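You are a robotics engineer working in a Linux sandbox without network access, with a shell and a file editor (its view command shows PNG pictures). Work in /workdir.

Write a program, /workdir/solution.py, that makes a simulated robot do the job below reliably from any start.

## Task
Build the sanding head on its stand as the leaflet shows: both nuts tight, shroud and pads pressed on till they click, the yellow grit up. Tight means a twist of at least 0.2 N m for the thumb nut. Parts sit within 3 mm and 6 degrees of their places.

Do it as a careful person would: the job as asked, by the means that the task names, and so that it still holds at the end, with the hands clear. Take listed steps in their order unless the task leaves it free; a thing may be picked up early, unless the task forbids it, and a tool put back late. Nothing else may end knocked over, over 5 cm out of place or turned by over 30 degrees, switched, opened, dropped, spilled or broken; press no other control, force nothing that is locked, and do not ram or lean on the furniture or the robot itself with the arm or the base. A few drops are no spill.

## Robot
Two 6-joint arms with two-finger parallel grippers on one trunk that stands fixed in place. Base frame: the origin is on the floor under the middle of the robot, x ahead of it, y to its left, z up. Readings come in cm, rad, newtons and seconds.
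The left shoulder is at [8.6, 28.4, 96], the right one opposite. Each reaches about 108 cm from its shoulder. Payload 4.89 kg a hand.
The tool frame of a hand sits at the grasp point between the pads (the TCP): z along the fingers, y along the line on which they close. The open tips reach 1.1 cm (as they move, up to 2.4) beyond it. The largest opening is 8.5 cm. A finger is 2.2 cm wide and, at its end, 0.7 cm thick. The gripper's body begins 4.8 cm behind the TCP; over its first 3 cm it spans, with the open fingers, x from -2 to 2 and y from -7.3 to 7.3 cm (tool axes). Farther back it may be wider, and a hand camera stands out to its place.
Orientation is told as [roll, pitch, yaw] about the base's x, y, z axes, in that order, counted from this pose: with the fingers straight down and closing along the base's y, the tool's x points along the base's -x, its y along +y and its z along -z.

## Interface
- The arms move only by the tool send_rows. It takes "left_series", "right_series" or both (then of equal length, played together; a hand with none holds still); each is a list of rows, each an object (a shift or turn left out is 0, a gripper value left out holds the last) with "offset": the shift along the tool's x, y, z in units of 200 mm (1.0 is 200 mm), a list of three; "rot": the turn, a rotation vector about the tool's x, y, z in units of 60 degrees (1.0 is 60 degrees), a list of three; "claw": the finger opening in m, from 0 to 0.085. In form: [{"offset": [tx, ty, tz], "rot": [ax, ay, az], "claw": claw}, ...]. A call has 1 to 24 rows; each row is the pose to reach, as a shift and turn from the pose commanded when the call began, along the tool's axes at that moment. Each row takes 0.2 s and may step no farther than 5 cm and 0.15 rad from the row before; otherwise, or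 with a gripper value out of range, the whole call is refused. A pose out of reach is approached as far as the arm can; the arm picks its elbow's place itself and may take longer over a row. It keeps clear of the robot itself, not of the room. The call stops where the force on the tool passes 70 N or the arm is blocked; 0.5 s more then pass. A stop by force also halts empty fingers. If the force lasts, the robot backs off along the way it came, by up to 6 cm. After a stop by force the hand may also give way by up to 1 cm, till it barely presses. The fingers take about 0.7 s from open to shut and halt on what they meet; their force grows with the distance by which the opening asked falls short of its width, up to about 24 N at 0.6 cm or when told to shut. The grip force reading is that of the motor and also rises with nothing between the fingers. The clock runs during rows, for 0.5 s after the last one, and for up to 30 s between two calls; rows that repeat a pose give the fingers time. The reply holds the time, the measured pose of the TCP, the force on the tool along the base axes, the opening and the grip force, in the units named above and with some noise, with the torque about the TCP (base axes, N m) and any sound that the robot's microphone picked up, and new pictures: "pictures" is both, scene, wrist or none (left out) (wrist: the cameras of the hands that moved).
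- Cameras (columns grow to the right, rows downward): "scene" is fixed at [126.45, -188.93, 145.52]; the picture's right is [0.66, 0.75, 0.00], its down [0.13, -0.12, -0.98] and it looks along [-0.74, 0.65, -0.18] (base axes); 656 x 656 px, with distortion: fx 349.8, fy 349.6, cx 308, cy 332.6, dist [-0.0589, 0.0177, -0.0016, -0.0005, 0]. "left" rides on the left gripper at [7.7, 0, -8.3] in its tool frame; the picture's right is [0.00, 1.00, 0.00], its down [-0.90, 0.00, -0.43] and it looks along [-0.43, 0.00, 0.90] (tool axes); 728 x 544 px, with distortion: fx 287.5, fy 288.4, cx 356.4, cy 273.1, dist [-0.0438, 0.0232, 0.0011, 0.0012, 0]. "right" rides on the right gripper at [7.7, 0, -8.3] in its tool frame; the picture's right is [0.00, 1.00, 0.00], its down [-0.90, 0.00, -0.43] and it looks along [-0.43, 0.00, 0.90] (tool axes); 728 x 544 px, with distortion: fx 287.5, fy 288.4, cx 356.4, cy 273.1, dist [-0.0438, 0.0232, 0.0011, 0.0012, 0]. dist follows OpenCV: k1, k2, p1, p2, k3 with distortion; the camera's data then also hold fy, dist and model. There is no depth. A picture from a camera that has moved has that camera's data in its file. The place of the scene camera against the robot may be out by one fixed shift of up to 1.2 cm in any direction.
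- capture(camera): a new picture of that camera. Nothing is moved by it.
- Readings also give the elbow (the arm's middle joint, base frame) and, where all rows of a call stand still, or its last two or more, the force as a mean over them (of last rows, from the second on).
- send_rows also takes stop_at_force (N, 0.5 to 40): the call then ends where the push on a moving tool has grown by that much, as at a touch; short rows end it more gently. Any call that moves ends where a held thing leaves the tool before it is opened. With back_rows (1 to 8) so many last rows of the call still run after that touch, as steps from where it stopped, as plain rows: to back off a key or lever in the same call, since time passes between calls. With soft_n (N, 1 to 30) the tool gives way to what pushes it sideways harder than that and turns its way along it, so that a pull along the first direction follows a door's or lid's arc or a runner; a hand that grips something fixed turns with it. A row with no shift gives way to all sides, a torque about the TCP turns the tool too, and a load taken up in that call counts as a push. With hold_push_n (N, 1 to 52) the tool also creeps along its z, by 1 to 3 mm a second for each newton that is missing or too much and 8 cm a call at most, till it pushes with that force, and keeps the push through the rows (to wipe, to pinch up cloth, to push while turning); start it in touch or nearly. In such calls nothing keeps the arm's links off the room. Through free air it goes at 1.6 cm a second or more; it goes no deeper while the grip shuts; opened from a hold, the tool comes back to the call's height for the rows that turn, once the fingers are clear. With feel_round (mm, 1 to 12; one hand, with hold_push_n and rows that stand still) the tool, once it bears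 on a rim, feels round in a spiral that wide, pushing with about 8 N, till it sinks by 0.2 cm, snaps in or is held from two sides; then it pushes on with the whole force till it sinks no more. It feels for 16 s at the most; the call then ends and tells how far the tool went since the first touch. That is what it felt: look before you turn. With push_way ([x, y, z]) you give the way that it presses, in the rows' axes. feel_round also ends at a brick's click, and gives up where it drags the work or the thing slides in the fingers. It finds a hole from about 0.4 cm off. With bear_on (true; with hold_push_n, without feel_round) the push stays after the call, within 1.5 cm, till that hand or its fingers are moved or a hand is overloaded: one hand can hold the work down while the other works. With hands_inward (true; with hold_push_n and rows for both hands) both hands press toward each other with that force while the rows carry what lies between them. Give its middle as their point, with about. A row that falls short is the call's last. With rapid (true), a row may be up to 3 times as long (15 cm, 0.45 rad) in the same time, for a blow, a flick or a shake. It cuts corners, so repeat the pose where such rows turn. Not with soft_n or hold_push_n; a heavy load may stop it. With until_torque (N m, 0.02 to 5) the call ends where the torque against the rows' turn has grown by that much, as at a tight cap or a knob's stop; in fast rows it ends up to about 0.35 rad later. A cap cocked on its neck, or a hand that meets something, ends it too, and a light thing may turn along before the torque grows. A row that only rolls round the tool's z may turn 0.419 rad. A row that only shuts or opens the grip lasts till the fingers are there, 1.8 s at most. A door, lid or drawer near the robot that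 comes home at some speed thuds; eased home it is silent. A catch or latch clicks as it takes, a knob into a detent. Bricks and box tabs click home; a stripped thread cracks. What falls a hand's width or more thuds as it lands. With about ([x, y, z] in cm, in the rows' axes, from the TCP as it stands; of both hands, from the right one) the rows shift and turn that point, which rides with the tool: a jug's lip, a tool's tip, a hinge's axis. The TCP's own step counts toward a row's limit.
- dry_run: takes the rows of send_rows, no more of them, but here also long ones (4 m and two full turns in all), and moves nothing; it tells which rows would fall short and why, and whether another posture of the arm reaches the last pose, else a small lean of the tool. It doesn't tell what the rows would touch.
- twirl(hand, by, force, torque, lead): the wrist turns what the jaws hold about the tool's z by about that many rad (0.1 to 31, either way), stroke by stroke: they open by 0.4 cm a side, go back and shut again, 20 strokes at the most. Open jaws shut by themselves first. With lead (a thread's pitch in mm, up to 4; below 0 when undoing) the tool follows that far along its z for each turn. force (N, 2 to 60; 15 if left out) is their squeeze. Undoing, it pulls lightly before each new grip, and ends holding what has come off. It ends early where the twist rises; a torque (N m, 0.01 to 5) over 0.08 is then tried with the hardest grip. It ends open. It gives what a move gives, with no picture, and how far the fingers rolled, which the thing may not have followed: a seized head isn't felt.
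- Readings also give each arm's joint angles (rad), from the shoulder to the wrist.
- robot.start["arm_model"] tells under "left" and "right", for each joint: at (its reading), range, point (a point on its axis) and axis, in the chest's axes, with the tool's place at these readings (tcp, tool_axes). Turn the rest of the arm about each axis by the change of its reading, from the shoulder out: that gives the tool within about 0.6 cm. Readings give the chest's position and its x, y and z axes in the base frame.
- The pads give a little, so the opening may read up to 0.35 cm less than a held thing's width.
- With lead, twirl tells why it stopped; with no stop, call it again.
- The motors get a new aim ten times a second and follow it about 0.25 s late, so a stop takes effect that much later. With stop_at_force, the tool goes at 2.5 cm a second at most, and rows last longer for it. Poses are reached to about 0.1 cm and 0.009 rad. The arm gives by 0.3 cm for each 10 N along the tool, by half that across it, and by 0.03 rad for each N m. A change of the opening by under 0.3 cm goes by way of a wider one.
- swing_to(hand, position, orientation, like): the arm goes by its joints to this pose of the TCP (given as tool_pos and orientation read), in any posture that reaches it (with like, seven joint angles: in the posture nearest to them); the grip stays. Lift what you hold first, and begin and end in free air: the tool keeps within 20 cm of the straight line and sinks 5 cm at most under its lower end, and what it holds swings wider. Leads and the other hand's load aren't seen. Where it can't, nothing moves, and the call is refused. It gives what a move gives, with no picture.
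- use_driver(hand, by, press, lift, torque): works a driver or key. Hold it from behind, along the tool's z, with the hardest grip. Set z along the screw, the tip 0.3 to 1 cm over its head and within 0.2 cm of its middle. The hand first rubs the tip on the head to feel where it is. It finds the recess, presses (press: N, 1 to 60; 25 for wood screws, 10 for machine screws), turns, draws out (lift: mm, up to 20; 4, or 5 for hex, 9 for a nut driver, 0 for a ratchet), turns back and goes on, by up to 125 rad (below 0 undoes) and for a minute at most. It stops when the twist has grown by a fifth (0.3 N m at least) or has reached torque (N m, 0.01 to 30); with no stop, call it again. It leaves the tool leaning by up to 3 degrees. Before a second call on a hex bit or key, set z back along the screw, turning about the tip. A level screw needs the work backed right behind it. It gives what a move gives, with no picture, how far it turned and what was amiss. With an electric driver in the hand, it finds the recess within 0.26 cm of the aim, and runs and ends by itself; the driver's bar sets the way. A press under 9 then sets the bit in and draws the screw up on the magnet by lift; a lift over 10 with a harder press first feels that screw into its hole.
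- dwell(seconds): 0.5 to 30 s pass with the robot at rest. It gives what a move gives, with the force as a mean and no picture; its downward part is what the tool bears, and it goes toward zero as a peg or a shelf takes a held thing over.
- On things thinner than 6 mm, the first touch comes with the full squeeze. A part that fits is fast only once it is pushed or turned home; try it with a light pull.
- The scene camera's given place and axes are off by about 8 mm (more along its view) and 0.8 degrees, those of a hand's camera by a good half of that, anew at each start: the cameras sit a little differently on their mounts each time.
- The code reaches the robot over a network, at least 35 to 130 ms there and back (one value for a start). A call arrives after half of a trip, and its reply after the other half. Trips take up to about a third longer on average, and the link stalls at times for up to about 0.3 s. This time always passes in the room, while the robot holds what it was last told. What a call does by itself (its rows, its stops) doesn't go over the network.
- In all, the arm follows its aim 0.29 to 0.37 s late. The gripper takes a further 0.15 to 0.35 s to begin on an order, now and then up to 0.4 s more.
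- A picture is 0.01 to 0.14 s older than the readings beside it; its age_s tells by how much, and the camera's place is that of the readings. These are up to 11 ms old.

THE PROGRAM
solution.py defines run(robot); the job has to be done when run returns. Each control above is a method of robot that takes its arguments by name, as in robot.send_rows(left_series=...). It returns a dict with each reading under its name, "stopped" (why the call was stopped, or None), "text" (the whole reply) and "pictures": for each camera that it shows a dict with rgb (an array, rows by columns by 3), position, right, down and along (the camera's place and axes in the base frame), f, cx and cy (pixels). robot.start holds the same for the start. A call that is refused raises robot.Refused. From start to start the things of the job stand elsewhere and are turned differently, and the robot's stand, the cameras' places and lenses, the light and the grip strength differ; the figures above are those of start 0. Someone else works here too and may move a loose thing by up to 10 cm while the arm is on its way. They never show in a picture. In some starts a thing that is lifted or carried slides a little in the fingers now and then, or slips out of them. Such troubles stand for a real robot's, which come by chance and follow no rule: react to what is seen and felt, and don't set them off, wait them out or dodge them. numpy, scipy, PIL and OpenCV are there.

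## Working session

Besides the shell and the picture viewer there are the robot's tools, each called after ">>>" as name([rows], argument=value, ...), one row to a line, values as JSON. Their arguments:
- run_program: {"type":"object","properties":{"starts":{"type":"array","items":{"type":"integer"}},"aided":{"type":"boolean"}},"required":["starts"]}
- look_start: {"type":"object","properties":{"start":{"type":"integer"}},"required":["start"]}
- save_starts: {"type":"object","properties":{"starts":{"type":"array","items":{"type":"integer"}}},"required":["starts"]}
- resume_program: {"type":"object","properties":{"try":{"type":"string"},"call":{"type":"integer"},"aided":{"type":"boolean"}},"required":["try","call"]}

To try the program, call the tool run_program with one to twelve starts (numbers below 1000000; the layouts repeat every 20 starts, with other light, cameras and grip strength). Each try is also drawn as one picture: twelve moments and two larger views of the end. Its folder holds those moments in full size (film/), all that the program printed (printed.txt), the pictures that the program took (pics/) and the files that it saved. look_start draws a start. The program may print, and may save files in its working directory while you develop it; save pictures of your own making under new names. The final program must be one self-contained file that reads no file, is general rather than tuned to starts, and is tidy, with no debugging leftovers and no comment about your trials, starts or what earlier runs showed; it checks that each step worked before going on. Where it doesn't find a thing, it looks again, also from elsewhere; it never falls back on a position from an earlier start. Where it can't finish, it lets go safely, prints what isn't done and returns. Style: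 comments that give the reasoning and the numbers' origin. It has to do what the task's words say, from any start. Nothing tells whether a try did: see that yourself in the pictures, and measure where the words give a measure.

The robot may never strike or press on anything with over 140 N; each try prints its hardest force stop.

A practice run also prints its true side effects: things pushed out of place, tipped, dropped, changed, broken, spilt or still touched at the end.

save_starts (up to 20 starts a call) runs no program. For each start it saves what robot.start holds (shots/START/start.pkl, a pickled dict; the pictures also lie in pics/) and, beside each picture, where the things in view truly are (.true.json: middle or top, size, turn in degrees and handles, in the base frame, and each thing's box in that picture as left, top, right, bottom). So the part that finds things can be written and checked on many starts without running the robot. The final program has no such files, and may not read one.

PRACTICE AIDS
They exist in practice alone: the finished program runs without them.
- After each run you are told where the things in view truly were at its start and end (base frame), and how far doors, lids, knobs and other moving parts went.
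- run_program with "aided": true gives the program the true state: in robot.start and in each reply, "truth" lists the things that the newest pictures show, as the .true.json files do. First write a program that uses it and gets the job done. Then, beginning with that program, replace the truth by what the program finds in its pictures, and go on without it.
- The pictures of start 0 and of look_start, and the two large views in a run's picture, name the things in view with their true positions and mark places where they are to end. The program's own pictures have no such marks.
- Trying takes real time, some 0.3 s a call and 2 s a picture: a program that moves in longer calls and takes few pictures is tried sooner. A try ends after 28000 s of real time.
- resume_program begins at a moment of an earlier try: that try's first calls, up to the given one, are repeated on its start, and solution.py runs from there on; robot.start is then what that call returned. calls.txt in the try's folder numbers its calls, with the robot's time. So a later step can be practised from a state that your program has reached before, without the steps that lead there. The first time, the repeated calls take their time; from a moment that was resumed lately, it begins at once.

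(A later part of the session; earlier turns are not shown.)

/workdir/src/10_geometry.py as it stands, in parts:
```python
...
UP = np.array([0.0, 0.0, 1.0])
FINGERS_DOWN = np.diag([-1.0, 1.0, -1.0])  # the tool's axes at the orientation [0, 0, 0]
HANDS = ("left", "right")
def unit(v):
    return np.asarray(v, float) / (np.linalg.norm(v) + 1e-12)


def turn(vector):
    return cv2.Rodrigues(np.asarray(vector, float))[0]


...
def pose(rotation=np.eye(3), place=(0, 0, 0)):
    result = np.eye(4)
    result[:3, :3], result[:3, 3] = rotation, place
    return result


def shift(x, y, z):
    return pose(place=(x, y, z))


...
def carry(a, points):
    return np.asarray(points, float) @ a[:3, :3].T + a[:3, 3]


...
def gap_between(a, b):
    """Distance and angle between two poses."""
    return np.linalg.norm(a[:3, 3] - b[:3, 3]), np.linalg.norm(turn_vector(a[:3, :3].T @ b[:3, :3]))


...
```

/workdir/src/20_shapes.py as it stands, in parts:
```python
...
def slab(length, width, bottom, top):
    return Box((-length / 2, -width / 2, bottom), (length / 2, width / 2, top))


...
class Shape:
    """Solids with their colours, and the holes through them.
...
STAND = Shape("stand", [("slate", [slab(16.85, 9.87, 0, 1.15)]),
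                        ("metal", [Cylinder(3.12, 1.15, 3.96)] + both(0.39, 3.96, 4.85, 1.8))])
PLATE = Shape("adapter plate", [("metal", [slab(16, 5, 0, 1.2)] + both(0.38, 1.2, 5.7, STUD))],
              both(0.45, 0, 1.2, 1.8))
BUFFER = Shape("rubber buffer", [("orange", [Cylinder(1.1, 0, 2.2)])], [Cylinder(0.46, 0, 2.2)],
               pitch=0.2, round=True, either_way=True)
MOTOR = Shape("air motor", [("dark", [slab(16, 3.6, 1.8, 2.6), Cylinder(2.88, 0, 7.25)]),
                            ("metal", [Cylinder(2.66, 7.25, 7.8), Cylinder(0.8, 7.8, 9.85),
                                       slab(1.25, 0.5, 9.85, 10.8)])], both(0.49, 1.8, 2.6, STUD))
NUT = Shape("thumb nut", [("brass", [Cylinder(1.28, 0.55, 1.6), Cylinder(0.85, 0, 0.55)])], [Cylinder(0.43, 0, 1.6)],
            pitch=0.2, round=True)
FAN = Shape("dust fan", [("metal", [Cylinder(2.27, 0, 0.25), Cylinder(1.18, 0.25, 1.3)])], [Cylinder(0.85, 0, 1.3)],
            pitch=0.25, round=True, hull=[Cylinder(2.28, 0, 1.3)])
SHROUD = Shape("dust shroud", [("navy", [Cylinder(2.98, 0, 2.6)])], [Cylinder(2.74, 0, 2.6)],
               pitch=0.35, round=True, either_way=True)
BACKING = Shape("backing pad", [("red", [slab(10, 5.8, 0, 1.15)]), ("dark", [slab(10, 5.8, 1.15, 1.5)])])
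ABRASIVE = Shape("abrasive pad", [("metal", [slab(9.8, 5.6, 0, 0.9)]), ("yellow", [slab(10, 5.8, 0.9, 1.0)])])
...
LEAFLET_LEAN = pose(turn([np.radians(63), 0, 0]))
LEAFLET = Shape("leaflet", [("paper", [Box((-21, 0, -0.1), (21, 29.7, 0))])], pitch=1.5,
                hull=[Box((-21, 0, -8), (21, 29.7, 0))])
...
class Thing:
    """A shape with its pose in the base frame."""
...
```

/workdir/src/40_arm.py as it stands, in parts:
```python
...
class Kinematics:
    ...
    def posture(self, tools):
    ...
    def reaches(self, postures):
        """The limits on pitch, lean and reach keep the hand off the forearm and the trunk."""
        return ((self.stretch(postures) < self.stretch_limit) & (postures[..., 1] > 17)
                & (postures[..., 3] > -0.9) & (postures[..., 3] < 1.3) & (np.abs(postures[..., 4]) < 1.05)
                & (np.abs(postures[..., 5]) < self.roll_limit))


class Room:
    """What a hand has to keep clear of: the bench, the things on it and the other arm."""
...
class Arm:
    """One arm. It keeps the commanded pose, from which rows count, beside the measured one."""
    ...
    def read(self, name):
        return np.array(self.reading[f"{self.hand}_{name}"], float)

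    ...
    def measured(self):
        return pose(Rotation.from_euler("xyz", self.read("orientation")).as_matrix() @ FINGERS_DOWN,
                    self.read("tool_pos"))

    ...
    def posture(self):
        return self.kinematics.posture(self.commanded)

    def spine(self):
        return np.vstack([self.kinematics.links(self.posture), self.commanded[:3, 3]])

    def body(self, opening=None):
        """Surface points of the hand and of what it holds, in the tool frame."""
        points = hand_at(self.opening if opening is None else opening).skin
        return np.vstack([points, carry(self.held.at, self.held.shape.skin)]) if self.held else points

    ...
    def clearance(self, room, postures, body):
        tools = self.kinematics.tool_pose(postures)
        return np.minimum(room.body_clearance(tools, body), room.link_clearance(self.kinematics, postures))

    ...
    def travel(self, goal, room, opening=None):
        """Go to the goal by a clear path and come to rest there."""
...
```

View /workdir/shots/1/pics/000_left.png

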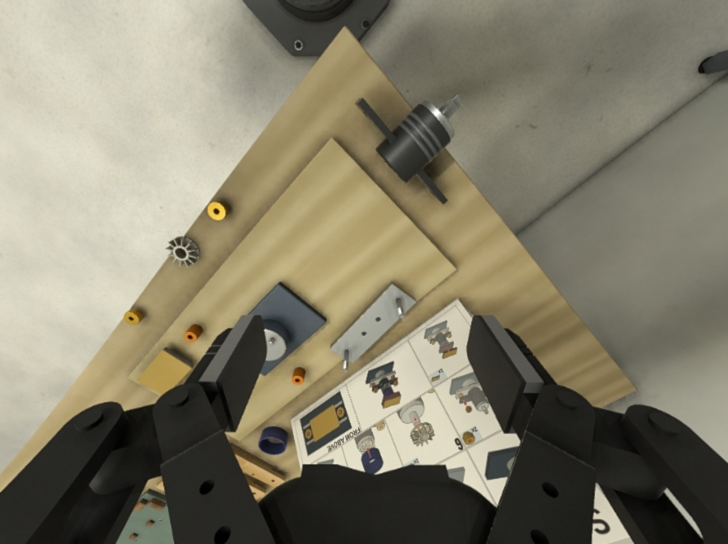

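View /workdir/shots/1/pics/000_scene.png

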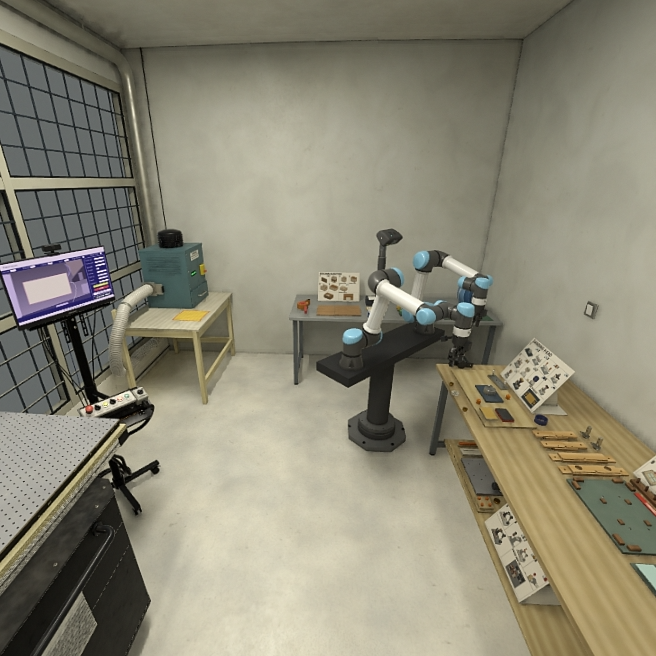

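```bash
cd /workdir; cat > dev/lib.py <<'EOF'
import glob, pickle, json, os, sys, time
for _f in sorted(glob.glob('/workdir/src/[1-9]*.py')):
    exec(compile(open(_f).read(), _f, 'exec'))
np.set_printoptions(precision=3, suppress=True, linewidth=170)
BYNAME = {s.name: s for s in (PLATE, BUFFER, MOTOR, NUT, FAN, SHROUD, BACKING, ABRASIVE)}
BYNAME['wrist stand'] = STAND
def load(f): return pickle.load(open(f, 'rb'))
def true_thing(t):
    """upright things only"""
    s = BYNAME.get(t['name'])
    if s is None or t['tilt']: return None
    return Thing(s, pose(turn(UP * np.radians(t['yaw'])), [*t['centre'][:2], t['foot_top_z'][0]]))
EOF
cat > dev/survey_exp.py <<'EOF'
import pickle
def lookpose(target, distance, yaw, tilt_vec, frame):
    """tool pose whose camera has the target at picture row ~190"""
    R = frame @ turn(np.radians(tilt_vec)) @ turn(UP * (np.pi / 2 + np.radians(yaw))) @ FINGERS_DOWN
    sight = unit([-0.17, 0, 1])
    return pose(R, target - R @ (np.array([7.7, 0, -8.3]) + distance * sight))
def run(robot):
    np.set_printoptions(precision=2, suppress=True)
    arms = {h: Arm(robot, h) for h in HANDS}
    T = [t for t in robot.start['truth'] if t['name'] == 'wrist stand'][0]
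    S = pose(turn(UP * np.radians(T['yaw'])), [*T['centre'][:2], T['foot_top_z'][0]])
    F = S[:3, :3]
    things = [Thing(Shape('parts', [('wood', [slab(90, 44, 0, 11)])], pitch=5), S), Thing(LEAFLET, S @ shift(-3, 17, -1.2) @ LEAFLET_LEAN)]
    n = 0
    def room(h): return Room(74, things, arms['left' if h == 'right' else 'right'].spine())
    def park(h):
        s = 1 if h == 'left' else -1
        arms[h].travel(pose(FINGERS_DOWN, (38, 52 * s, 108)), room(h))
    park('right')
    for h in HANDS:
        a = arms[h]; s = -1 if h == 'left' else 1
        plan = [((s * 26, 0, 0), 36, 0, (12, 0, 0)), ((s * 8, 0, 0), 38, 0, (12, 0, 0)),
                ((0, 0, 3), 24, -65, (22, 0, 0)), ((0, 0, 3), 24, -65, (0, 25, 0)), ((0, 0, 3), 20, 0, (0, 0, 0)), ((0, 0, 3), 24, 65, (0, -25, 0)), ((0, 0, 3), 24, 65, (22, 0, 0))]
        if h == 'right': plan = plan[:2] + plan[:1:-1]
        for target, d, yaw, tilt in plan:
            P = lookpose(carry(S, target), d, yaw, tilt, F)
            post = a.kinematics.posture(P)
            ok = a.kinematics.reaches(post)
            print(h, target, yaw, tilt, P[:3, 3], post, ok, a.clearance(room(h), post[None], a.body()))
            if not ok: continue
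            try: a.travel(P, room(h))
            except Trouble as e: print('TROUBLE', e); continue
            r = robot.capture(camera=h)
            pickle.dump(dict(pic=r['pictures'][h], hand=h, tool=a.measured, gap=a.opening, truth=r.get('truth')), open('v%02d.pkl' % n, 'wb')); n += 1
            print('   t', a.reading['clock'], gap_between(a.measured, P))
        park(h)
    pickle.dump({k: v for k, v in robot.start.items()}, open('start.pkl', 'wb'))
EOF
cat src/10_geometry.py src/20_shapes.py src/40_arm.py dev/survey_exp.py > solution.py
cat > dev/fake.py <<'EOF'
# kinematic stand-in for the robot: follows rows exactly, no pictures
exec(open('/workdir/dev/lib.py').read())
class Fake:
    class Refused(Exception): pass
    def __init__(s, n):
        s.start = load(f'/workdir/shots/{n}/start.pkl'); s.r = dict(s.start); s.r['stopped'] = None
        s.start['truth'] = json.load(open(f'/workdir/shots/{n}/pics/000_left.true.json'))['things']
    def send_rows(s, **kw):
        for h in HANDS:
            rows = kw.get(h + '_series')
            if not rows: continue
            P = pose(Rotation.from_euler('xyz', s.r[h + '_orientation']).as_matrix() @ FINGERS_DOWN, s.r[h + '_tool_pos']); last = P
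            for row in rows:
                Q = P @ pose(turn(np.array(row['rot']) * np.pi / 3), np.array(row['offset']) * 20)
                d, a = gap_between(last, Q); assert d <= 5 and a <= .15, (d, a); last = Q
            s.r = dict(s.r); s.r[h + '_tool_pos'] = Q[:3, 3]; s.r[h + '_orientation'] = Rotation.from_matrix(Q[:3, :3] @ FINGERS_DOWN).as_euler('xyz'); s.r['clock'] += .2 * len(rows) + .6
        return s.r
    def capture(s, camera): return {'pictures': {camera: None}}
EOF
mkdir -p /tmp/w; cd /tmp/w; python3 - <<'EOF'
exec(open('/workdir/dev/fake.py').read())
exec(open('/workdir/dev/survey_exp.py').read())
for n in (1,5,19):
    t=time.time(); run(Fake(n)); print(time.time()-t)
EOF
```

```text
left (-26, 0, 0) 0 (12, 0, 0) [ 55.47  13.74 102.14] [-0.36 44.25 28.97  0.09  0.19  1.14] True [4.]
   t 5.0 (np.float64(5.329070518200751e-15), np.float64(1.6636533086061153e-16))
left (-8, 0, 0) 0 (12, 0, 0) [ 67.68   0.49 104.  ] [-0.48 62.32 31.05  0.06  0.2   1.26] True [4.]
   t 6.800000000000001 (np.float64(1.533876673602434e-14), np.float64(1.6636533086061153e-16))
left (0, 0, 3) -65 (22, 0, 0) [76.01 -7.21 93.02] [-0.56 73.45 18.58  0.09  0.37  0.19] True [3.95]
   t 9.4 (np.float64(4.0351070721557915e-14), np.float64(2.500795695239032e-16))
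left (0, 0, 3) -65 (0, 25, 0) [84.53 -7.43 90.71] [-0.45 92.75 20.7  -0.42  0.14  0.13] False [2.21]
left (0, 0, 3) 0 (0, 0, 0) [79.77  1.27 89.62] [-0.34 73.18 17.84  0.    0.    1.13] True [2.32]
   t 12.0 (np.float64(1.737206378222269e-14), np.float64(6.370813481090565e-16))
left (0, 0, 3) 65 (0, -25, 0) [71.07  6.03 90.71] [-0.25 53.89 12.94  0.38 -0.22  2.21] True [2.21]
   t 15.2 (np.float64(2.1390168887322673e-14), np.float64(9.45649538597761e-16))
left (0, 0, 3) 65 (22, 0, 0) [71.29 -2.49 93.02] [-0.54 66.71 18.5   0.1   0.37  2.44] True [3.95]
   t 17.0 (np.float64(2.4360226106350207e-14), np.float64(1.0498935915629949e-15))
right (26, 0, 0) 0 (12, 0, 0) [ 92.24 -23.03 102.14] [ 0.02 73.14 28.31  0.15  0.14  0.75] True [4.]
   t 26.6 (np.float64(0.0), np.float64(4.8498224106462275e-16))
right (8, 0, 0) 0 (12, 0, 0) [ 78.99 -10.82 104.  ] [ 0.2  63.65 29.95  0.18  0.12  0.58] True [4.]
   t 28.400000000000002 (np.float64(1.432144669219779e-14), np.float64(5.614127364737318e-16))
right (0, 0, 3) 65 (22, 0, 0) [71.29 -2.49 93.02] [ 0.31 56.78 16.1   0.35  0.17  1.58] True [3.95]
   t 31.000000000000004 (np.float64(3.185392188319244e-14), np.float64(4.754960872055844e-16))
right (0, 0, 3) 65 (0, -25, 0) [71.07  6.03 90.71] [ 0.59 68.89 15.78  0.09 -0.43  1.34] True [2.21]
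   t 32.800000000000004 (np.float64(3.256115871121665e-14), np.float64(6.388996195950835e-16))
right (0, 0, 3) 0 (0, 0, 0) [79.77  1.27 89.62] [ 0.37 74.46 17.84  0.    0.    0.41] True [2.32]
   t 36.00000000000001 (np.float64(3.33103912765961e-14), np.float64(8.214348068949758e-16))
right (0, 0, 3) -65 (0, 25, 0) [84.53 -7.43 90.71] [ 0.16 79.35 19.3  -0.27  0.35 -0.46] False [2.21]
right (0, 0, 3) -65 (22, 0, 0) [76.01 -7.21 93.02] [ 0.23 58.87 16.24  0.33  0.2  -0.61] True [3.95]
   t 38.800000000000004 (np.float64(3.197442310920451e-14), np.float64(8.671366019771964e-16))
0.32729625701904297
left (-26, 0, 0) 0 (12, 0, 0) [ 44.87  31.44 102.14] [-0.02 25.71 28.34  0.15  0.15  0.8 ] True [4.]
   t 6.0 (np.float64(0.0), np.float64(1.546192485505329e-16))
left (-8, 0, 0) 0 (12, 0, 0) [ 57.08  18.19 104.  ] [-0.28 43.24 30.62  0.1   0.18  1.05] True [4.]
   t 7.800000000000001 (np.float64(1.6280579355608324e-14), np.float64(1.546192485505329e-16))
left (0, 0, 3) -65 (22, 0, 0) [65.41 10.49 93.02] [-0.41 53.89 17.99  0.15  0.36  0.04] True [3.95]
   t 10.4 (np.float64(1.7763568394002505e-15), np.float64(3.425793331659174e-16))
left (0, 0, 3) -65 (0, 25, 0) [73.93 10.27 90.71] [-0.32 74.37 20.47 -0.39  0.19  0.01] True [2.21]
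   t 12.200000000000001 (np.float64(3.552713678800501e-15), np.float64(4.2001609215171844e-16))
left (0, 0, 3) 0 (0, 0, 0) [69.17 18.97 89.62] [-0.15 55.91 17.8   0.    0.    0.93] True [2.32]
   t 15.400000000000002 (np.float64(1.5888218580782548e-14), np.float64(5.085082444318555e-16))
left (0, 0, 3) 65 (0, -25, 0) [60.47 23.73 90.71] [ 0.05 37.1  13.64  0.3  -0.32  1.92] True [2.21]
   t 18.6 (np.float64(1.0048591735576161e-14), np.float64(6.701423695068363e-16))
left (0, 0, 3) 65 (22, 0, 0) [60.69 15.21 93.02] [-0.37 47.19 17.84  0.16  0.35  2.26] True [3.95]
   t 20.400000000000002 (np.float64(2.0175535360778957e-14), np.float64(7.241359440180539e-16))
right (26, 0, 0) 0 (12, 0, 0) [ 81.64  -5.33 102.14] [ 0.26 68.35 27.98  0.18  0.1   0.52] True [4.]
   t 29.200000000000003 (np.float64(2.040878629308206e-14), np.float64(1.6636533086061153e-16))
right (8, 0, 0) 0 (12, 0, 0) [ 68.39   6.88 104.  ] [ 0.47 63.24 29.67  0.2   0.06  0.3 ] True [4.]
   t 31.000000000000004 (np.float64(2.3632890658920172e-14), np.float64(1.6636533086061153e-16))
right (0, 0, 3) 65 (22, 0, 0) [60.69 15.21 93.02] [ 0.62 59.49 15.74  0.38  0.06  1.29] True [3.95]
   t 33.6 (np.float64(1.7404671430534633e-14), np.float64(6.087260871073656e-17))
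right (0, 0, 3) 65 (0, -25, 0) [60.47 23.73 90.71] [ 0.84 75.87 16.88 -0.03 -0.44  1.07] True [2.21]
   t 35.4 (np.float64(3.1776437161565096e-14), np.float64(6.801547019567002e-16))
right (0, 0, 3) 0 (0, 0, 0) [69.17 18.97 89.62] [ 0.61 76.76 17.8   0.    0.    0.17] True [2.32]
   t 38.4 (np.float64(1.464821375527116e-14), np.float64(1.4596597379752687e-16))
right (0, 0, 3) -65 (0, 25, 0) [73.93 10.27 90.71] [ 0.39 76.75 18.41 -0.18  0.4  -0.7 ] True [2.21]
   t 41.6 (np.float64(8.881784197001252e-15), np.float64(8.23189583660332e-17))
right (0, 0, 3) -65 (22, 0, 0) [65.41 10.49 93.02] [ 0.52 59.62 15.8   0.37  0.1  -0.89] True [3.95]
   t 43.4 (np.float64(2.0097183471152322e-14), np.float64(4.2635672287142967e-16))
0.3595314025878906
left (-26, 0, 0) 0 (12, 0, 0) [ 43.98  30.5  102.14] [ 0.06 22.45 27.75  0.21 -0.01 -0.06] True [4.]
   t 4.2 (np.float64(7.105427357601002e-15), np.float64(5.28913927367159e-17))
left (-8, 0, 0) 0 (12, 0, 0) [ 43.24  12.5  104.  ] [-0.43 31.77 29.79  0.19  0.09  0.42] True [4.]
   t 6.0 (np.float64(1.6280579355608324e-14), np.float64(5.28913927367159e-17))
left (0, 0, 3) -65 (22, 0, 0) [43.69  1.17 93.02] [-0.69 38.5  16.49  0.3   0.24 -0.48] True [3.95]
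   t 8.6 (np.float64(1.4458497151625688e-14), np.float64(1.6451664157506345e-16))
left (0, 0, 3) -65 (0, 25, 0) [49.55 -5.01 90.71] [-0.73 61.14 19.64 -0.3   0.32 -0.35] True [2.21]
   t 10.4 (np.float64(4.865564280294996e-14), np.float64(2.7629358195356467e-16))
left (0, 0, 3) 0 (0, 0, 0) [52.35  4.5  89.62] [-0.45 48.11 17.83  0.    0.    0.45] True [2.32]
   t 13.600000000000001 (np.float64(4.598843427316843e-14), np.float64(3.5595095486264252e-16))
left (0, 0, 3) 65 (0, -25, 0) [49.55 14.01 90.71] [-0.1  35.11 16.2   0.05 -0.43  1.24] True [2.21]
   t 16.8 (np.float64(4.3800795900274466e-14), np.float64(3.2720619537169074e-16))
left (0, 0, 3) 65 (22, 0, 0) [43.69  7.83 93.02] [-0.57 33.06 16.25  0.33  0.2   1.67] True [3.95]
   t 18.6 (np.float64(6.008840456524513e-14), np.float64(3.888821030922938e-16))
right (26, 0, 0) 0 (12, 0, 0) [ 43.98 -21.5  102.14] [ 0.2  26.63 27.78  0.21 -0.04 -0.2 ] True [4.]
   t 24.6 (np.float64(1.6280579355608324e-14), np.float64(1.478078941402861e-16))
right (8, 0, 0) 0 (12, 0, 0) [ 43.24  -3.5  104.  ] [ 0.6  38.53 29.96  0.17 -0.12 -0.59] True [4.]
   t 26.400000000000002 (np.float64(4.440892098500626e-16), np.float64(1.241836011506058e-16))
right (0, 0, 3) 65 (22, 0, 0) [43.69  7.83 93.02] [ 0.81 46.25 16.8   0.27 -0.28  0.36] True [3.95]
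   t 29.000000000000004 (np.float64(1.4210854715202004e-14), np.float64(3.321028751084882e-16))
right (0, 0, 3) 65 (0, -25, 0) [49.55 14.01 90.71] [ 0.82 68.67 19.87 -0.33 -0.29  0.27] True [2.21]
   t 30.800000000000004 (np.float64(1.464821375527116e-14), np.float64(3.633732180468614e-16))
right (0, 0, 3) 0 (0, 0, 0) [52.35  4.5  89.62] [ 0.58 54.28 17.82  0.    0.   -0.58] True [2.32]
   t 34.00000000000001 (np.float64(7.105427357601002e-15), np.float64(4.668089129229634e-16))
right (0, 0, 3) -65 (0, 25, 0) [49.55 -5.01 90.71] [ 0.29 39.42 15.35  0.13  0.42 -1.45] True [2.21]
   t 37.20000000000001 (np.float64(1.7763568394002505e-15), np.float64(7.791911444435982e-16))
right (0, 0, 3) -65 (22, 0, 0) [43.69  1.17 93.02] [ 0.72 40.46 16.57  0.29 -0.25 -1.82] True [3.95]
   t 39.00000000000001 (np.float64(2.5618982671915014e-14), np.float64(7.039186841894896e-16))
0.3733980655670166
```

>>> run_program(starts=[1,3,16,19], aided=true)

```text
start 1: the program ran to its end; ended at 48 s after 27 calls; force stops 0; side effects: none; picture: runs/010_start1/film.png
truly, at the start (base frame, cm): adapter plate middle [75.0, 14.9, 78.1], turned -39.0 degrees; air motor middle [46.7, 20.7, 76.9], turned 45.0 degrees; rubber buffer middle [76.6, -14.9, 76.3], turned -97.0 degrees; rubber buffer middle [85.9, 2.0, 76.3], turned 65.0 degrees; dust fan middle [62.6, -13.9, 74.6], turned 101.0 degrees; thumb nut middle [74.2, -25.5, 74.8], turned 35.0 degrees; thumb nut middle [56.3, -6.9, 74.8], turned -180.0 degrees; dust shroud middle [105.7, -5.4, 75.3], turned -5.0 degrees; backing pad middle [91.2, -16.3, 75.9], turned -45.0 degrees; abrasive pad middle [85.2, -22.3, 76.5], turned -45.0 degrees; wrist stand middle [76.7, -1.8, 77.7], turned -45.0 degrees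; sanding head kit board middle [76.7, -1.8, 75.0], turned -45.0 degrees; leaflet middle [92.4, 20.5, 87.3], turned -46.0 degrees
truly, at the end (base frame, cm): adapter plate middle [75.0, 14.9, 78.1], turned -39.0 degrees; air motor middle [46.7, 20.7, 76.9], turned 45.0 degrees; rubber buffer middle [76.6, -14.9, 76.3], turned -97.0 degrees; rubber buffer middle [85.9, 2.0, 76.3], turned 65.0 degrees; dust fan middle [62.6, -13.9, 74.6], turned 101.0 degrees; thumb nut middle [56.3, -6.9, 74.8], turned -180.0 degrees; dust shroud middle [105.7, -5.4, 75.3], turned -5.0 degrees; backing pad middle [91.2, -16.3, 75.9], turned -45.0 degrees; abrasive pad middle [85.2, -22.3, 76.5], turned -45.0 degrees
left (-26, 0, 0) 0 (12, 0, 0) [ 55.47  13.74 102.14] [-0.36 44.25 28.97  0.09  0.19  1.14] True [4.]
   t 5.4 (np.float64(0.07274212386827304), np.float64(0.005937397387243898))
left (-8, 0, 0) 0 (12, 0, 0) [ 67.68   0.49 104.  ] [-0.48 62.32 31.05  0.06  0.2   1.26] True [4.]
   t 7.5 (np.float64(0.09666998928979567), np.float64(0.004520641475174796))
left (0, 0, 3) -65 (22, 0, 0) [76.01 -7.21 93.02] [-0.56 73.45 18.58  0.09  0.37  0.19] True [3.95]
   t 10.4 (np.float64(0.1258347972124103), np.float64(0.004537490414705273))
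left (0, 0, 3) -65 (0, 25, 0) [84.53 -7.43 90.71] [-0.45 92.75 20.7  -0.42  0.14  0.13] False [2.21]
left (0, 0, 3) 0 (0, 0, 0) [79.77  1.27 89.62] [-0.34 73.18 17.84  0.    0.    1.13] True [2.32]
   t 13.3 (np.float64(0.10098119020373124), np.float64(0.0023981633974482796))
left (0, 0, 3) 65 (0, -25, 0) [71.07  6.03 90.71] [-0.25 53.89 12.94  0.38 -0.22  2.21] True [2.21]
   t 16.8 (np.float64(0.02873878110900854), np.float64(0.003223043569674697))
left (0, 0, 3) 65 (22, 0, 0) [71.29 -2.49 93.02] [-0.54 66.71 18.5   0.1   0.37  2.44] True [3.95]
   t 18.9 (np.float64(0.045249449628895565), np.float64(0.0042250785285503035))
right (26, 0, 0) 0 (12, 0, 0) [ 92.24 -23.03 102.14] [ 0.02 73.14 28.31  0.15  0.14  0.75] True [4.]
   t 29.0 (np.float64(0.06838710070797976), np.float64(0.0034624795481216163))
right (8, 0, 0) 0 (12, 0, 0) [ 78.99 -10.82 104.  ] [ 0.2  63.65 29.95  0.18  0.12  0.58] True [4.]
   t 31.3 (np.float64(0.11020349539573042), np.float64(0.001493560776398917))
right (0, 0, 3) 65 (22, 0, 0) [71.29 -2.49 93.02] [ 0.31 56.78 16.1   0.35  0.17  1.58] True [3.95]
   t 34.2 (np.float64(0.04933026550459727), np.float64(0.005027015149048349))
right (0, 0, 3) 65 (0, -25, 0) [71.07  6.03 90.71] [ 0.59 68.89 15.78  0.09 -0.43  1.34] True [2.21]
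   t 36.3 (np.float64(0.07710477991145424), np.float64(0.0024005656279958167))
right (0, 0, 3) 0 (0, 0, 0) [79.77  1.27 89.62] [ 0.37 74.46 17.84  0.    0.    0.41] True [2.32]
   t 39.8 (np.float64(0.007069119302280616), np.float64(0.0036559287360935695))
right (0, 0, 3) -65 (0, 25, 0) [84.53 -7.43 90.71] [ 0.16 79.35 19.3  -0.27  0.35 -0.46] False [2.21]
right (0, 0, 3) -65 (22, 0, 0) [76.01 -7.21 93.02] [ 0.23 58.87 16.24  0.33  0.2  -0.61] True [3.95]
   t 42.9 (np.float64(0.052756752018724255), np.float64(0.0010871183188839045))

start 3: the program ran to its end; ended at 49 s after 29 calls; force stops 0; side effects: none; picture: runs/010_start3/film.png
truly, at the start (base frame, cm): adapter plate middle [67.7, 15.6, 78.1], turned -134.0 degrees; air motor middle [58.8, 22.5, 80.6], turned 30.0 degrees; rubber buffer middle [48.7, 4.8, 75.0], turned 140.0 degrees; rubber buffer middle [89.1, -25.6, 75.1], turned -176.0 degrees; dust fan middle [86.7, -2.8, 75.8], turned -134.0 degrees; thumb nut middle [68.3, -7.5, 76.0], turned -102.0 degrees; thumb nut middle [57.1, 9.1, 76.0], turned -83.0 degrees; dust shroud middle [104.5, -6.2, 75.3], turned 133.0 degrees; backing pad middle [89.4, -14.6, 75.9], turned 136.0 degrees; abrasive pad middle [81.7, -18.7, 76.5], turned -45.0 degrees; leaflet middle [85.2, 29.4, 87.3], turned -42.0 degrees; wrist stand middle [73.2, 1.8, 77.7], turned -45.0 degrees; sanding head kit board middle [73.2, 1.8, 75.0], turned -45.0 degrees
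truly, at the end (base frame, cm): adapter plate middle [67.7, 15.6, 78.1], turned -134.0 degrees; air motor middle [58.8, 22.5, 80.6], turned 30.0 degrees; rubber buffer middle [48.7, 4.8, 75.0], turned 140.0 degrees; rubber buffer middle [89.1, -25.6, 75.1], turned -176.0 degrees; dust fan middle [86.7, -2.8, 75.8], turned -134.0 degrees; thumb nut middle [68.3, -7.5, 76.0], turned -102.0 degrees; thumb nut middle [57.1, 9.1, 76.0], turned -83.0 degrees; dust shroud middle [104.5, -6.2, 75.3], turned 133.0 degrees; backing pad middle [89.4, -14.6, 75.9], turned 136.0 degrees; abrasive pad middle [81.7, -18.7, 76.5], turned -45.0 degrees
truly, parts that move: sander head turns from 0 (shut) to 70 (open) degrees: -0 at the start, -0 to -0 on the way, -0 at the end
left (-26, 0, 0) 0 (12, 0, 0) [ 51.97  17.34 102.14] [-0.32 39.2  28.87  0.09  0.19  1.1 ] True [4.]
   t 5.5 (np.float64(0.24473223233258934), np.float64(0.004178447767817618))
left (-8, 0, 0) 0 (12, 0, 0) [ 64.18   4.09 104.  ] [-0.45 57.28 30.98  0.07  0.2   1.23] True [4.]
   t 7.5 (np.float64(0.10186686815372654), np.float64(0.004178447767817618))
left (0, 0, 3) -65 (22, 0, 0) [72.51 -3.61 93.02] [-0.54 68.39 18.5   0.1   0.37  0.18] True [3.95]
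   t 10.4 (np.float64(0.1205101542035271), np.float64(0.003129627234092428))
left (0, 0, 3) -65 (0, 25, 0) [81.03 -3.83 90.71] [-0.44 87.81 20.66 -0.41  0.15  0.12] False [2.21]
left (0, 0, 3) 0 (0, 0, 0) [76.27  4.87 89.62] [-0.32 68.35 17.82  0.    0.    1.1 ] True [2.32]
   t 13.5 (np.float64(0.14680869972582433), np.float64(0.0025623972459360746))
left (0, 0, 3) 65 (0, -25, 0) [67.57  9.63 90.71] [-0.21 49.05 13.01  0.37 -0.23  2.17] True [2.21]
   t 16.9 (np.float64(0.15760689782654588), np.float64(0.001224480884051176))
left (0, 0, 3) 65 (22, 0, 0) [67.79  1.11 93.02] [-0.52 61.65 18.42  0.1   0.37  2.42] True [3.95]
   t 19.0 (np.float64(0.15085122459884842), np.float64(0.005268965431430664))
right (26, 0, 0) 0 (12, 0, 0) [ 88.74 -19.43 102.14] [ 0.07 70.45 28.23  0.16  0.14  0.7 ] True [4.]
   t 28.5 (np.float64(0.5501796733801829), np.float64(0.0030668656190430063))
right (8, 0, 0) 0 (12, 0, 0) [ 75.49  -7.22 104.  ] [ 0.26 61.87 29.87  0.18  0.1   0.52] True [4.]
   t 30.4 (np.float64(0.2944063178791792), np.float64(0.0037667038171610005))
right (0, 0, 3) 65 (22, 0, 0) [67.79  1.11 93.02] [ 0.38 55.7  15.98  0.36  0.15  1.51] True [3.95]
   t 33.2 (np.float64(0.5175037297751492), np.float64(0.005314530424058775))
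right (0, 0, 3) 65 (0, -25, 0) [67.57  9.63 90.71] [ 0.66 69.   16.05  0.06 -0.43  1.28] True [2.21]
   t 35.3 (np.float64(0.26166850996518703), np.float64(0.0022889591143347753))
right (0, 0, 3) 0 (0, 0, 0) [76.27  4.87 89.62] [ 0.43 73.4  17.82  0.    0.    0.36] True [2.32]
   t 38.8 (np.float64(0.11672217059053502), np.float64(0.005382676807484966))
right (0, 0, 3) -65 (0, 25, 0) [81.03 -3.83 90.71] [ 0.21 77.17 19.12 -0.25  0.36 -0.51] True [2.21]
   t 42.3 (np.float64(0.07838396613653854), np.float64(0.0051634081350621815))
right (0, 0, 3) -65 (22, 0, 0) [72.51 -3.61 93.02] [ 0.29 57.32 16.11  0.34  0.18 -0.67] True [3.95]
   t 44.4 (np.float64(0.18651816809669883), np.float64(0.005405561780487764))

start 16: the program ran to its end; ended at 49 s after 29 calls; force stops 0; side effects: none; picture: runs/010_start16/film.png
truly, at the start (base frame, cm): adapter plate middle [59.0, 15.9, 78.1], turned 45.0 degrees; air motor middle [47.9, 29.6, 79.9], turned 78.0 degrees; rubber buffer middle [55.5, -6.7, 75.1], turned -31.0 degrees; rubber buffer middle [68.4, -6.0, 76.3], turned -96.0 degrees; dust fan middle [61.7, -10.6, 74.6], turned 12.0 degrees; thumb nut middle [57.1, -2.0, 75.2], turned -172.0 degrees; thumb nut middle [78.6, 10.7, 76.0], turned -109.0 degrees; dust shroud middle [94.9, -3.3, 76.5], turned -144.0 degrees; backing pad middle [86.8, -9.3, 75.9], turned 141.0 degrees; abrasive pad middle [78.1, -15.2, 76.5], turned -45.0 degrees; wrist stand middle [69.7, 5.3, 77.7], turned -45.0 degrees; sanding head kit board middle [69.7, 5.3, 75.0], turned -45.0 degrees; leaflet middle [92.8, 24.7, 87.3], turned -40.0 degrees
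truly, at the end (base frame, cm): adapter plate middle [59.0, 15.9, 78.1], turned 45.0 degrees; air motor middle [47.9, 29.6, 79.9], turned 78.0 degrees; rubber buffer middle [55.5, -6.7, 75.1], turned -31.0 degrees; rubber buffer middle [68.4, -6.0, 76.3], turned -96.0 degrees; dust fan middle [61.7, -10.6, 74.6], turned 12.0 degrees; thumb nut middle [57.1, -2.0, 75.2], turned -172.0 degrees; thumb nut middle [78.6, 10.7, 76.0], turned -109.0 degrees; dust shroud middle [94.9, -3.3, 76.5], turned -144.0 degrees; backing pad middle [86.8, -9.3, 75.9], turned 141.0 degrees; abrasive pad middle [78.1, -15.2, 76.5], turned -45.0 degrees
left (-26, 0, 0) 0 (12, 0, 0) [ 48.47  20.84 102.14] [-0.27 34.18 28.78  0.1   0.18  1.05] True [4.]
   t 5.8 (np.float64(0.07373672676175301), np.float64(0.0025022619270523307))
left (-8, 0, 0) 0 (12, 0, 0) [ 60.68   7.59 104.  ] [-0.43 52.29 30.94  0.07  0.2   1.2 ] True [4.]
   t 7.8 (np.float64(0.14823651754342526), np.float64(0.004249222378253378))
left (0, 0, 3) -65 (22, 0, 0) [69.01 -0.11 93.02] [-0.53 63.4  18.45  0.1   0.37  0.16] True [3.95]
   t 10.6 (np.float64(0.10523358060261465), np.float64(0.005548480977835576))
left (0, 0, 3) -65 (0, 25, 0) [77.53 -0.33 90.71] [-0.42 82.93 20.64 -0.41  0.15  0.1 ] False [2.21]
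left (0, 0, 3) 0 (0, 0, 0) [72.77  8.37 89.62] [-0.29 63.56 17.83  0.    0.    1.07] True [2.32]
   t 13.5 (np.float64(0.06654546549189705), np.float64(0.005616925101960834))
left (0, 0, 3) 65 (0, -25, 0) [64.07 13.13 90.71] [-0.16 44.26 13.12  0.36 -0.25  2.12] True [2.21]
   t 16.9 (np.float64(0.091990112463672), np.float64(0.0036903944849983514))
left (0, 0, 3) 65 (22, 0, 0) [64.29  4.61 93.02] [-0.5  56.64 18.35  0.11  0.37  2.4 ] True [3.95]
   t 18.9 (np.float64(0.06487366722946371), np.float64(0.0010215900073606153))
right (26, 0, 0) 0 (12, 0, 0) [ 85.24 -15.93 102.14] [ 0.12 67.96 28.16  0.17  0.13  0.66] True [4.]
   t 27.9 (np.float64(0.10757444734188167), np.float64(0.005380517142815452))
right (8, 0, 0) 0 (12, 0, 0) [ 71.99  -3.72 104.  ] [ 0.32 60.35 29.8   0.19  0.09  0.46] True [4.]
   t 29.9 (np.float64(0.05661114565555836), np.float64(0.006635265884113521))
right (0, 0, 3) 65 (22, 0, 0) [64.29  4.61 93.02] [ 0.45 54.91 15.89  0.36  0.12  1.44] True [3.95]
   t 32.8 (np.float64(0.027443892071863162), np.float64(0.0039268419723776085))
right (0, 0, 3) 65 (0, -25, 0) [64.07 13.13 90.71] [ 0.72 69.33 16.33  0.03 -0.44  1.21] True [2.21]
   t 34.8 (np.float64(0.04418293813772761), np.float64(0.003777348367603565))
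right (0, 0, 3) 0 (0, 0, 0) [72.77  8.37 89.62] [ 0.49 72.56 17.81  0.    0.    0.3 ] True [2.32]
   t 38.2 (np.float64(0.02680430031281126), np.float64(0.005382676807484966))
right (0, 0, 3) -65 (0, 25, 0) [77.53 -0.33 90.71] [ 0.26 75.18 18.94 -0.23  0.37 -0.56] True [2.21]
   t 41.7 (np.float64(0.11367700323114424), np.float64(0.0031652606142069293))
right (0, 0, 3) -65 (22, 0, 0) [69.01 -0.11 93.02] [ 0.36 56.06 16.01  0.35  0.16 -0.73] True [3.95]
   t 43.7 (np.float64(0.061699929497733), np.float64(0.0020399376084662382))

start 19: the program ran to its end; ended at 47 s after 31 calls; force stops 0; side effects: none; picture: runs/010_start19/film.png
truly, at the start (base frame, cm): adapter plate middle [37.0, 25.6, 78.1], turned 81.0 degrees; air motor middle [55.8, 32.0, 80.6], turned -128.0 degrees; rubber buffer middle [46.0, -17.9, 76.3], turned 54.0 degrees; rubber buffer middle [32.0, -4.8, 75.1], turned -114.0 degrees; dust fan middle [31.2, -19.1, 74.6], turned 151.0 degrees; thumb nut middle [58.6, 13.2, 76.0], turned 122.0 degrees; thumb nut middle [32.0, -12.2, 74.8], turned -6.0 degrees; dust shroud middle [42.5, -26.1, 76.1], turned -2.0 degrees; backing pad middle [55.2, -23.5, 75.9], turned -16.0 degrees; abrasive pad middle [39.5, -16.0, 76.5], turned -90.0 degrees; plain stile middle [70.5, -45.4, 74.9], turned 0.0 degrees; door rail middle [66.5, -37.8, 74.9], turned 0.0 degrees; drilled hinge stile middle [70.5, -53.0, 74.9], turned 0.0 degrees; wrist stand middle [48.0, 4.5, 77.7], turned -90.0 degrees; cup hinge middle [82.0, -37.5, 77.1], turned -90.0 degrees; door rail middle [66.5, -30.2, 74.9], turned 0.0 degrees
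truly, at the end (base frame, cm): adapter plate middle [37.0, 25.6, 78.1], turned 81.0 degrees; air motor middle [55.8, 32.0, 80.6], turned -128.0 degrees; rubber buffer middle [46.0, -17.9, 76.3], turned 54.0 degrees; rubber buffer middle [32.0, -4.8, 75.1], turned -114.0 degrees; dust fan middle [31.2, -19.1, 74.6], turned 151.0 degrees; thumb nut middle [58.6, 13.2, 76.0], turned 122.0 degrees; thumb nut middle [32.0, -12.2, 74.8], turned -6.0 degrees; dust shroud middle [42.5, -26.1, 76.1], turned -2.0 degrees; backing pad middle [55.2, -23.5, 75.9], turned -16.0 degrees; abrasive pad middle [39.5, -16.0, 76.5], turned -90.0 degrees
left (-26, 0, 0) 0 (12, 0, 0) [ 43.98  30.5  102.14] [ 0.06 22.45 27.75  0.21 -0.01 -0.06] True [4.]
   t 4.6 (np.float64(0.3745493954265486), np.float64(0.0050386013160253935))
left (-8, 0, 0) 0 (12, 0, 0) [ 43.24  12.5  104.  ] [-0.43 31.77 29.79  0.19  0.09  0.42] True [4.]
   t 6.7 (np.float64(0.1654121300385556), np.float64(0.008939738258231696))
left (0, 0, 3) -65 (22, 0, 0) [43.69  1.17 93.02] [-0.69 38.5  16.49  0.3   0.24 -0.48] True [3.95]
   t 9.5 (np.float64(0.40094327444603983), np.float64(0.002111697669018866))
left (0, 0, 3) -65 (0, 25, 0) [49.55 -5.01 90.71] [-0.73 61.14 19.64 -0.3   0.32 -0.35] True [2.21]
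   t 11.6 (np.float64(0.30975641660428654), np.float64(0.0032408211804643857))
left (0, 0, 3) 0 (0, 0, 0) [52.35  4.5  89.62] [-0.45 48.11 17.83  0.    0.    0.45] True [2.32]
   t 15.0 (np.float64(0.1535152091550042), np.float64(0.0060026634088553256))
left (0, 0, 3) 65 (0, -25, 0) [49.55 14.01 90.71] [-0.1  35.11 16.2   0.05 -0.43  1.24] True [2.21]
   t 18.5 (np.float64(0.06696556206829914), np.float64(0.00519232152383553))
left (0, 0, 3) 65 (22, 0, 0) [43.69  7.83 93.02] [-0.57 33.06 16.25  0.33  0.2   1.67] True [3.95]
   t 20.6 (np.float64(0.15031542156709118), np.float64(0.004549043407982634))
right (26, 0, 0) 0 (12, 0, 0) [ 43.98 -21.5  102.14] [ 0.2  26.63 27.78  0.21 -0.04 -0.2 ] True [4.]
   t 27.0 (np.float64(0.2385651071254181), np.float64(0.002047722927077051))
right (8, 0, 0) 0 (12, 0, 0) [ 43.24  -3.5  104.  ] [ 0.6  38.53 29.96  0.17 -0.12 -0.59] True [4.]
   t 29.1 (np.float64(0.04177241938007413), np.float64(0.002047722927077051))
right (0, 0, 3) 65 (22, 0, 0) [43.69  7.83 93.02] [ 0.81 46.25 16.8   0.27 -0.28  0.36] True [3.95]
   t 31.9 (np.float64(0.0618528813770115), np.float64(0.004612492342777954))
right (0, 0, 3) 65 (0, -25, 0) [49.55 14.01 90.71] [ 0.82 68.67 19.87 -0.33 -0.29  0.27] True [2.21]
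   t 34.0 (np.float64(0.08097678220069995), np.float64(0.0034789722809478803))
right (0, 0, 3) 0 (0, 0, 0) [52.35  4.5  89.62] [ 0.58 54.28 17.82  0.    0.   -0.58] True [2.32]
   t 37.4 (np.float64(0.03264169033778988), np.float64(0.0028284268890438886))
right (0, 0, 3) -65 (0, 25, 0) [49.55 -5.01 90.71] [ 0.29 39.42 15.35  0.13  0.42 -1.45] True [2.21]
   t 40.9 (np.float64(0.06688957607778417), np.float64(0.00408743149713037))
right (0, 0, 3) -65 (22, 0, 0) [43.69  1.17 93.02] [ 0.72 40.46 16.57  0.29 -0.25 -1.82] True [3.95]
   t 43.0 (np.float64(0.07783434912937738), np.float64(0.005617944267767213))
```

```bash
cd /workdir; python3 - <<'EOF'
s=open('dev/survey_exp.py').read()
s=s.replace("            print(h, target, yaw, tilt, P[:3, 3], post, ok, a.clearance(room(h), post[None], a.body()))\n","")
s=s.replace("            print('   t', a.reading['clock'], gap_between(a.measured, P))\n","""            e0 = a.measured[:3, 3] - P[:3, 3]; e1 = np.array(r['pictures'][h]['position']) - carry(P, [7.7, 0, -8.3])
            if np.linalg.norm(e0) > .2:
                a.reading = robot.dwell(seconds=.5); e2 = a.measured[:3, 3] - P[:3, 3]; a.reading = robot.dwell(seconds=1)
                print(h, n, e0, 'cam', e1, e2, a.measured[:3, 3] - P[:3, 3])
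""")
open('dev/survey_exp.py','w').write(s)
EOF
cat src/10_geometry.py src/20_shapes.py src/40_arm.py dev/survey_exp.py > solution.py
```

```text
(no output)
```

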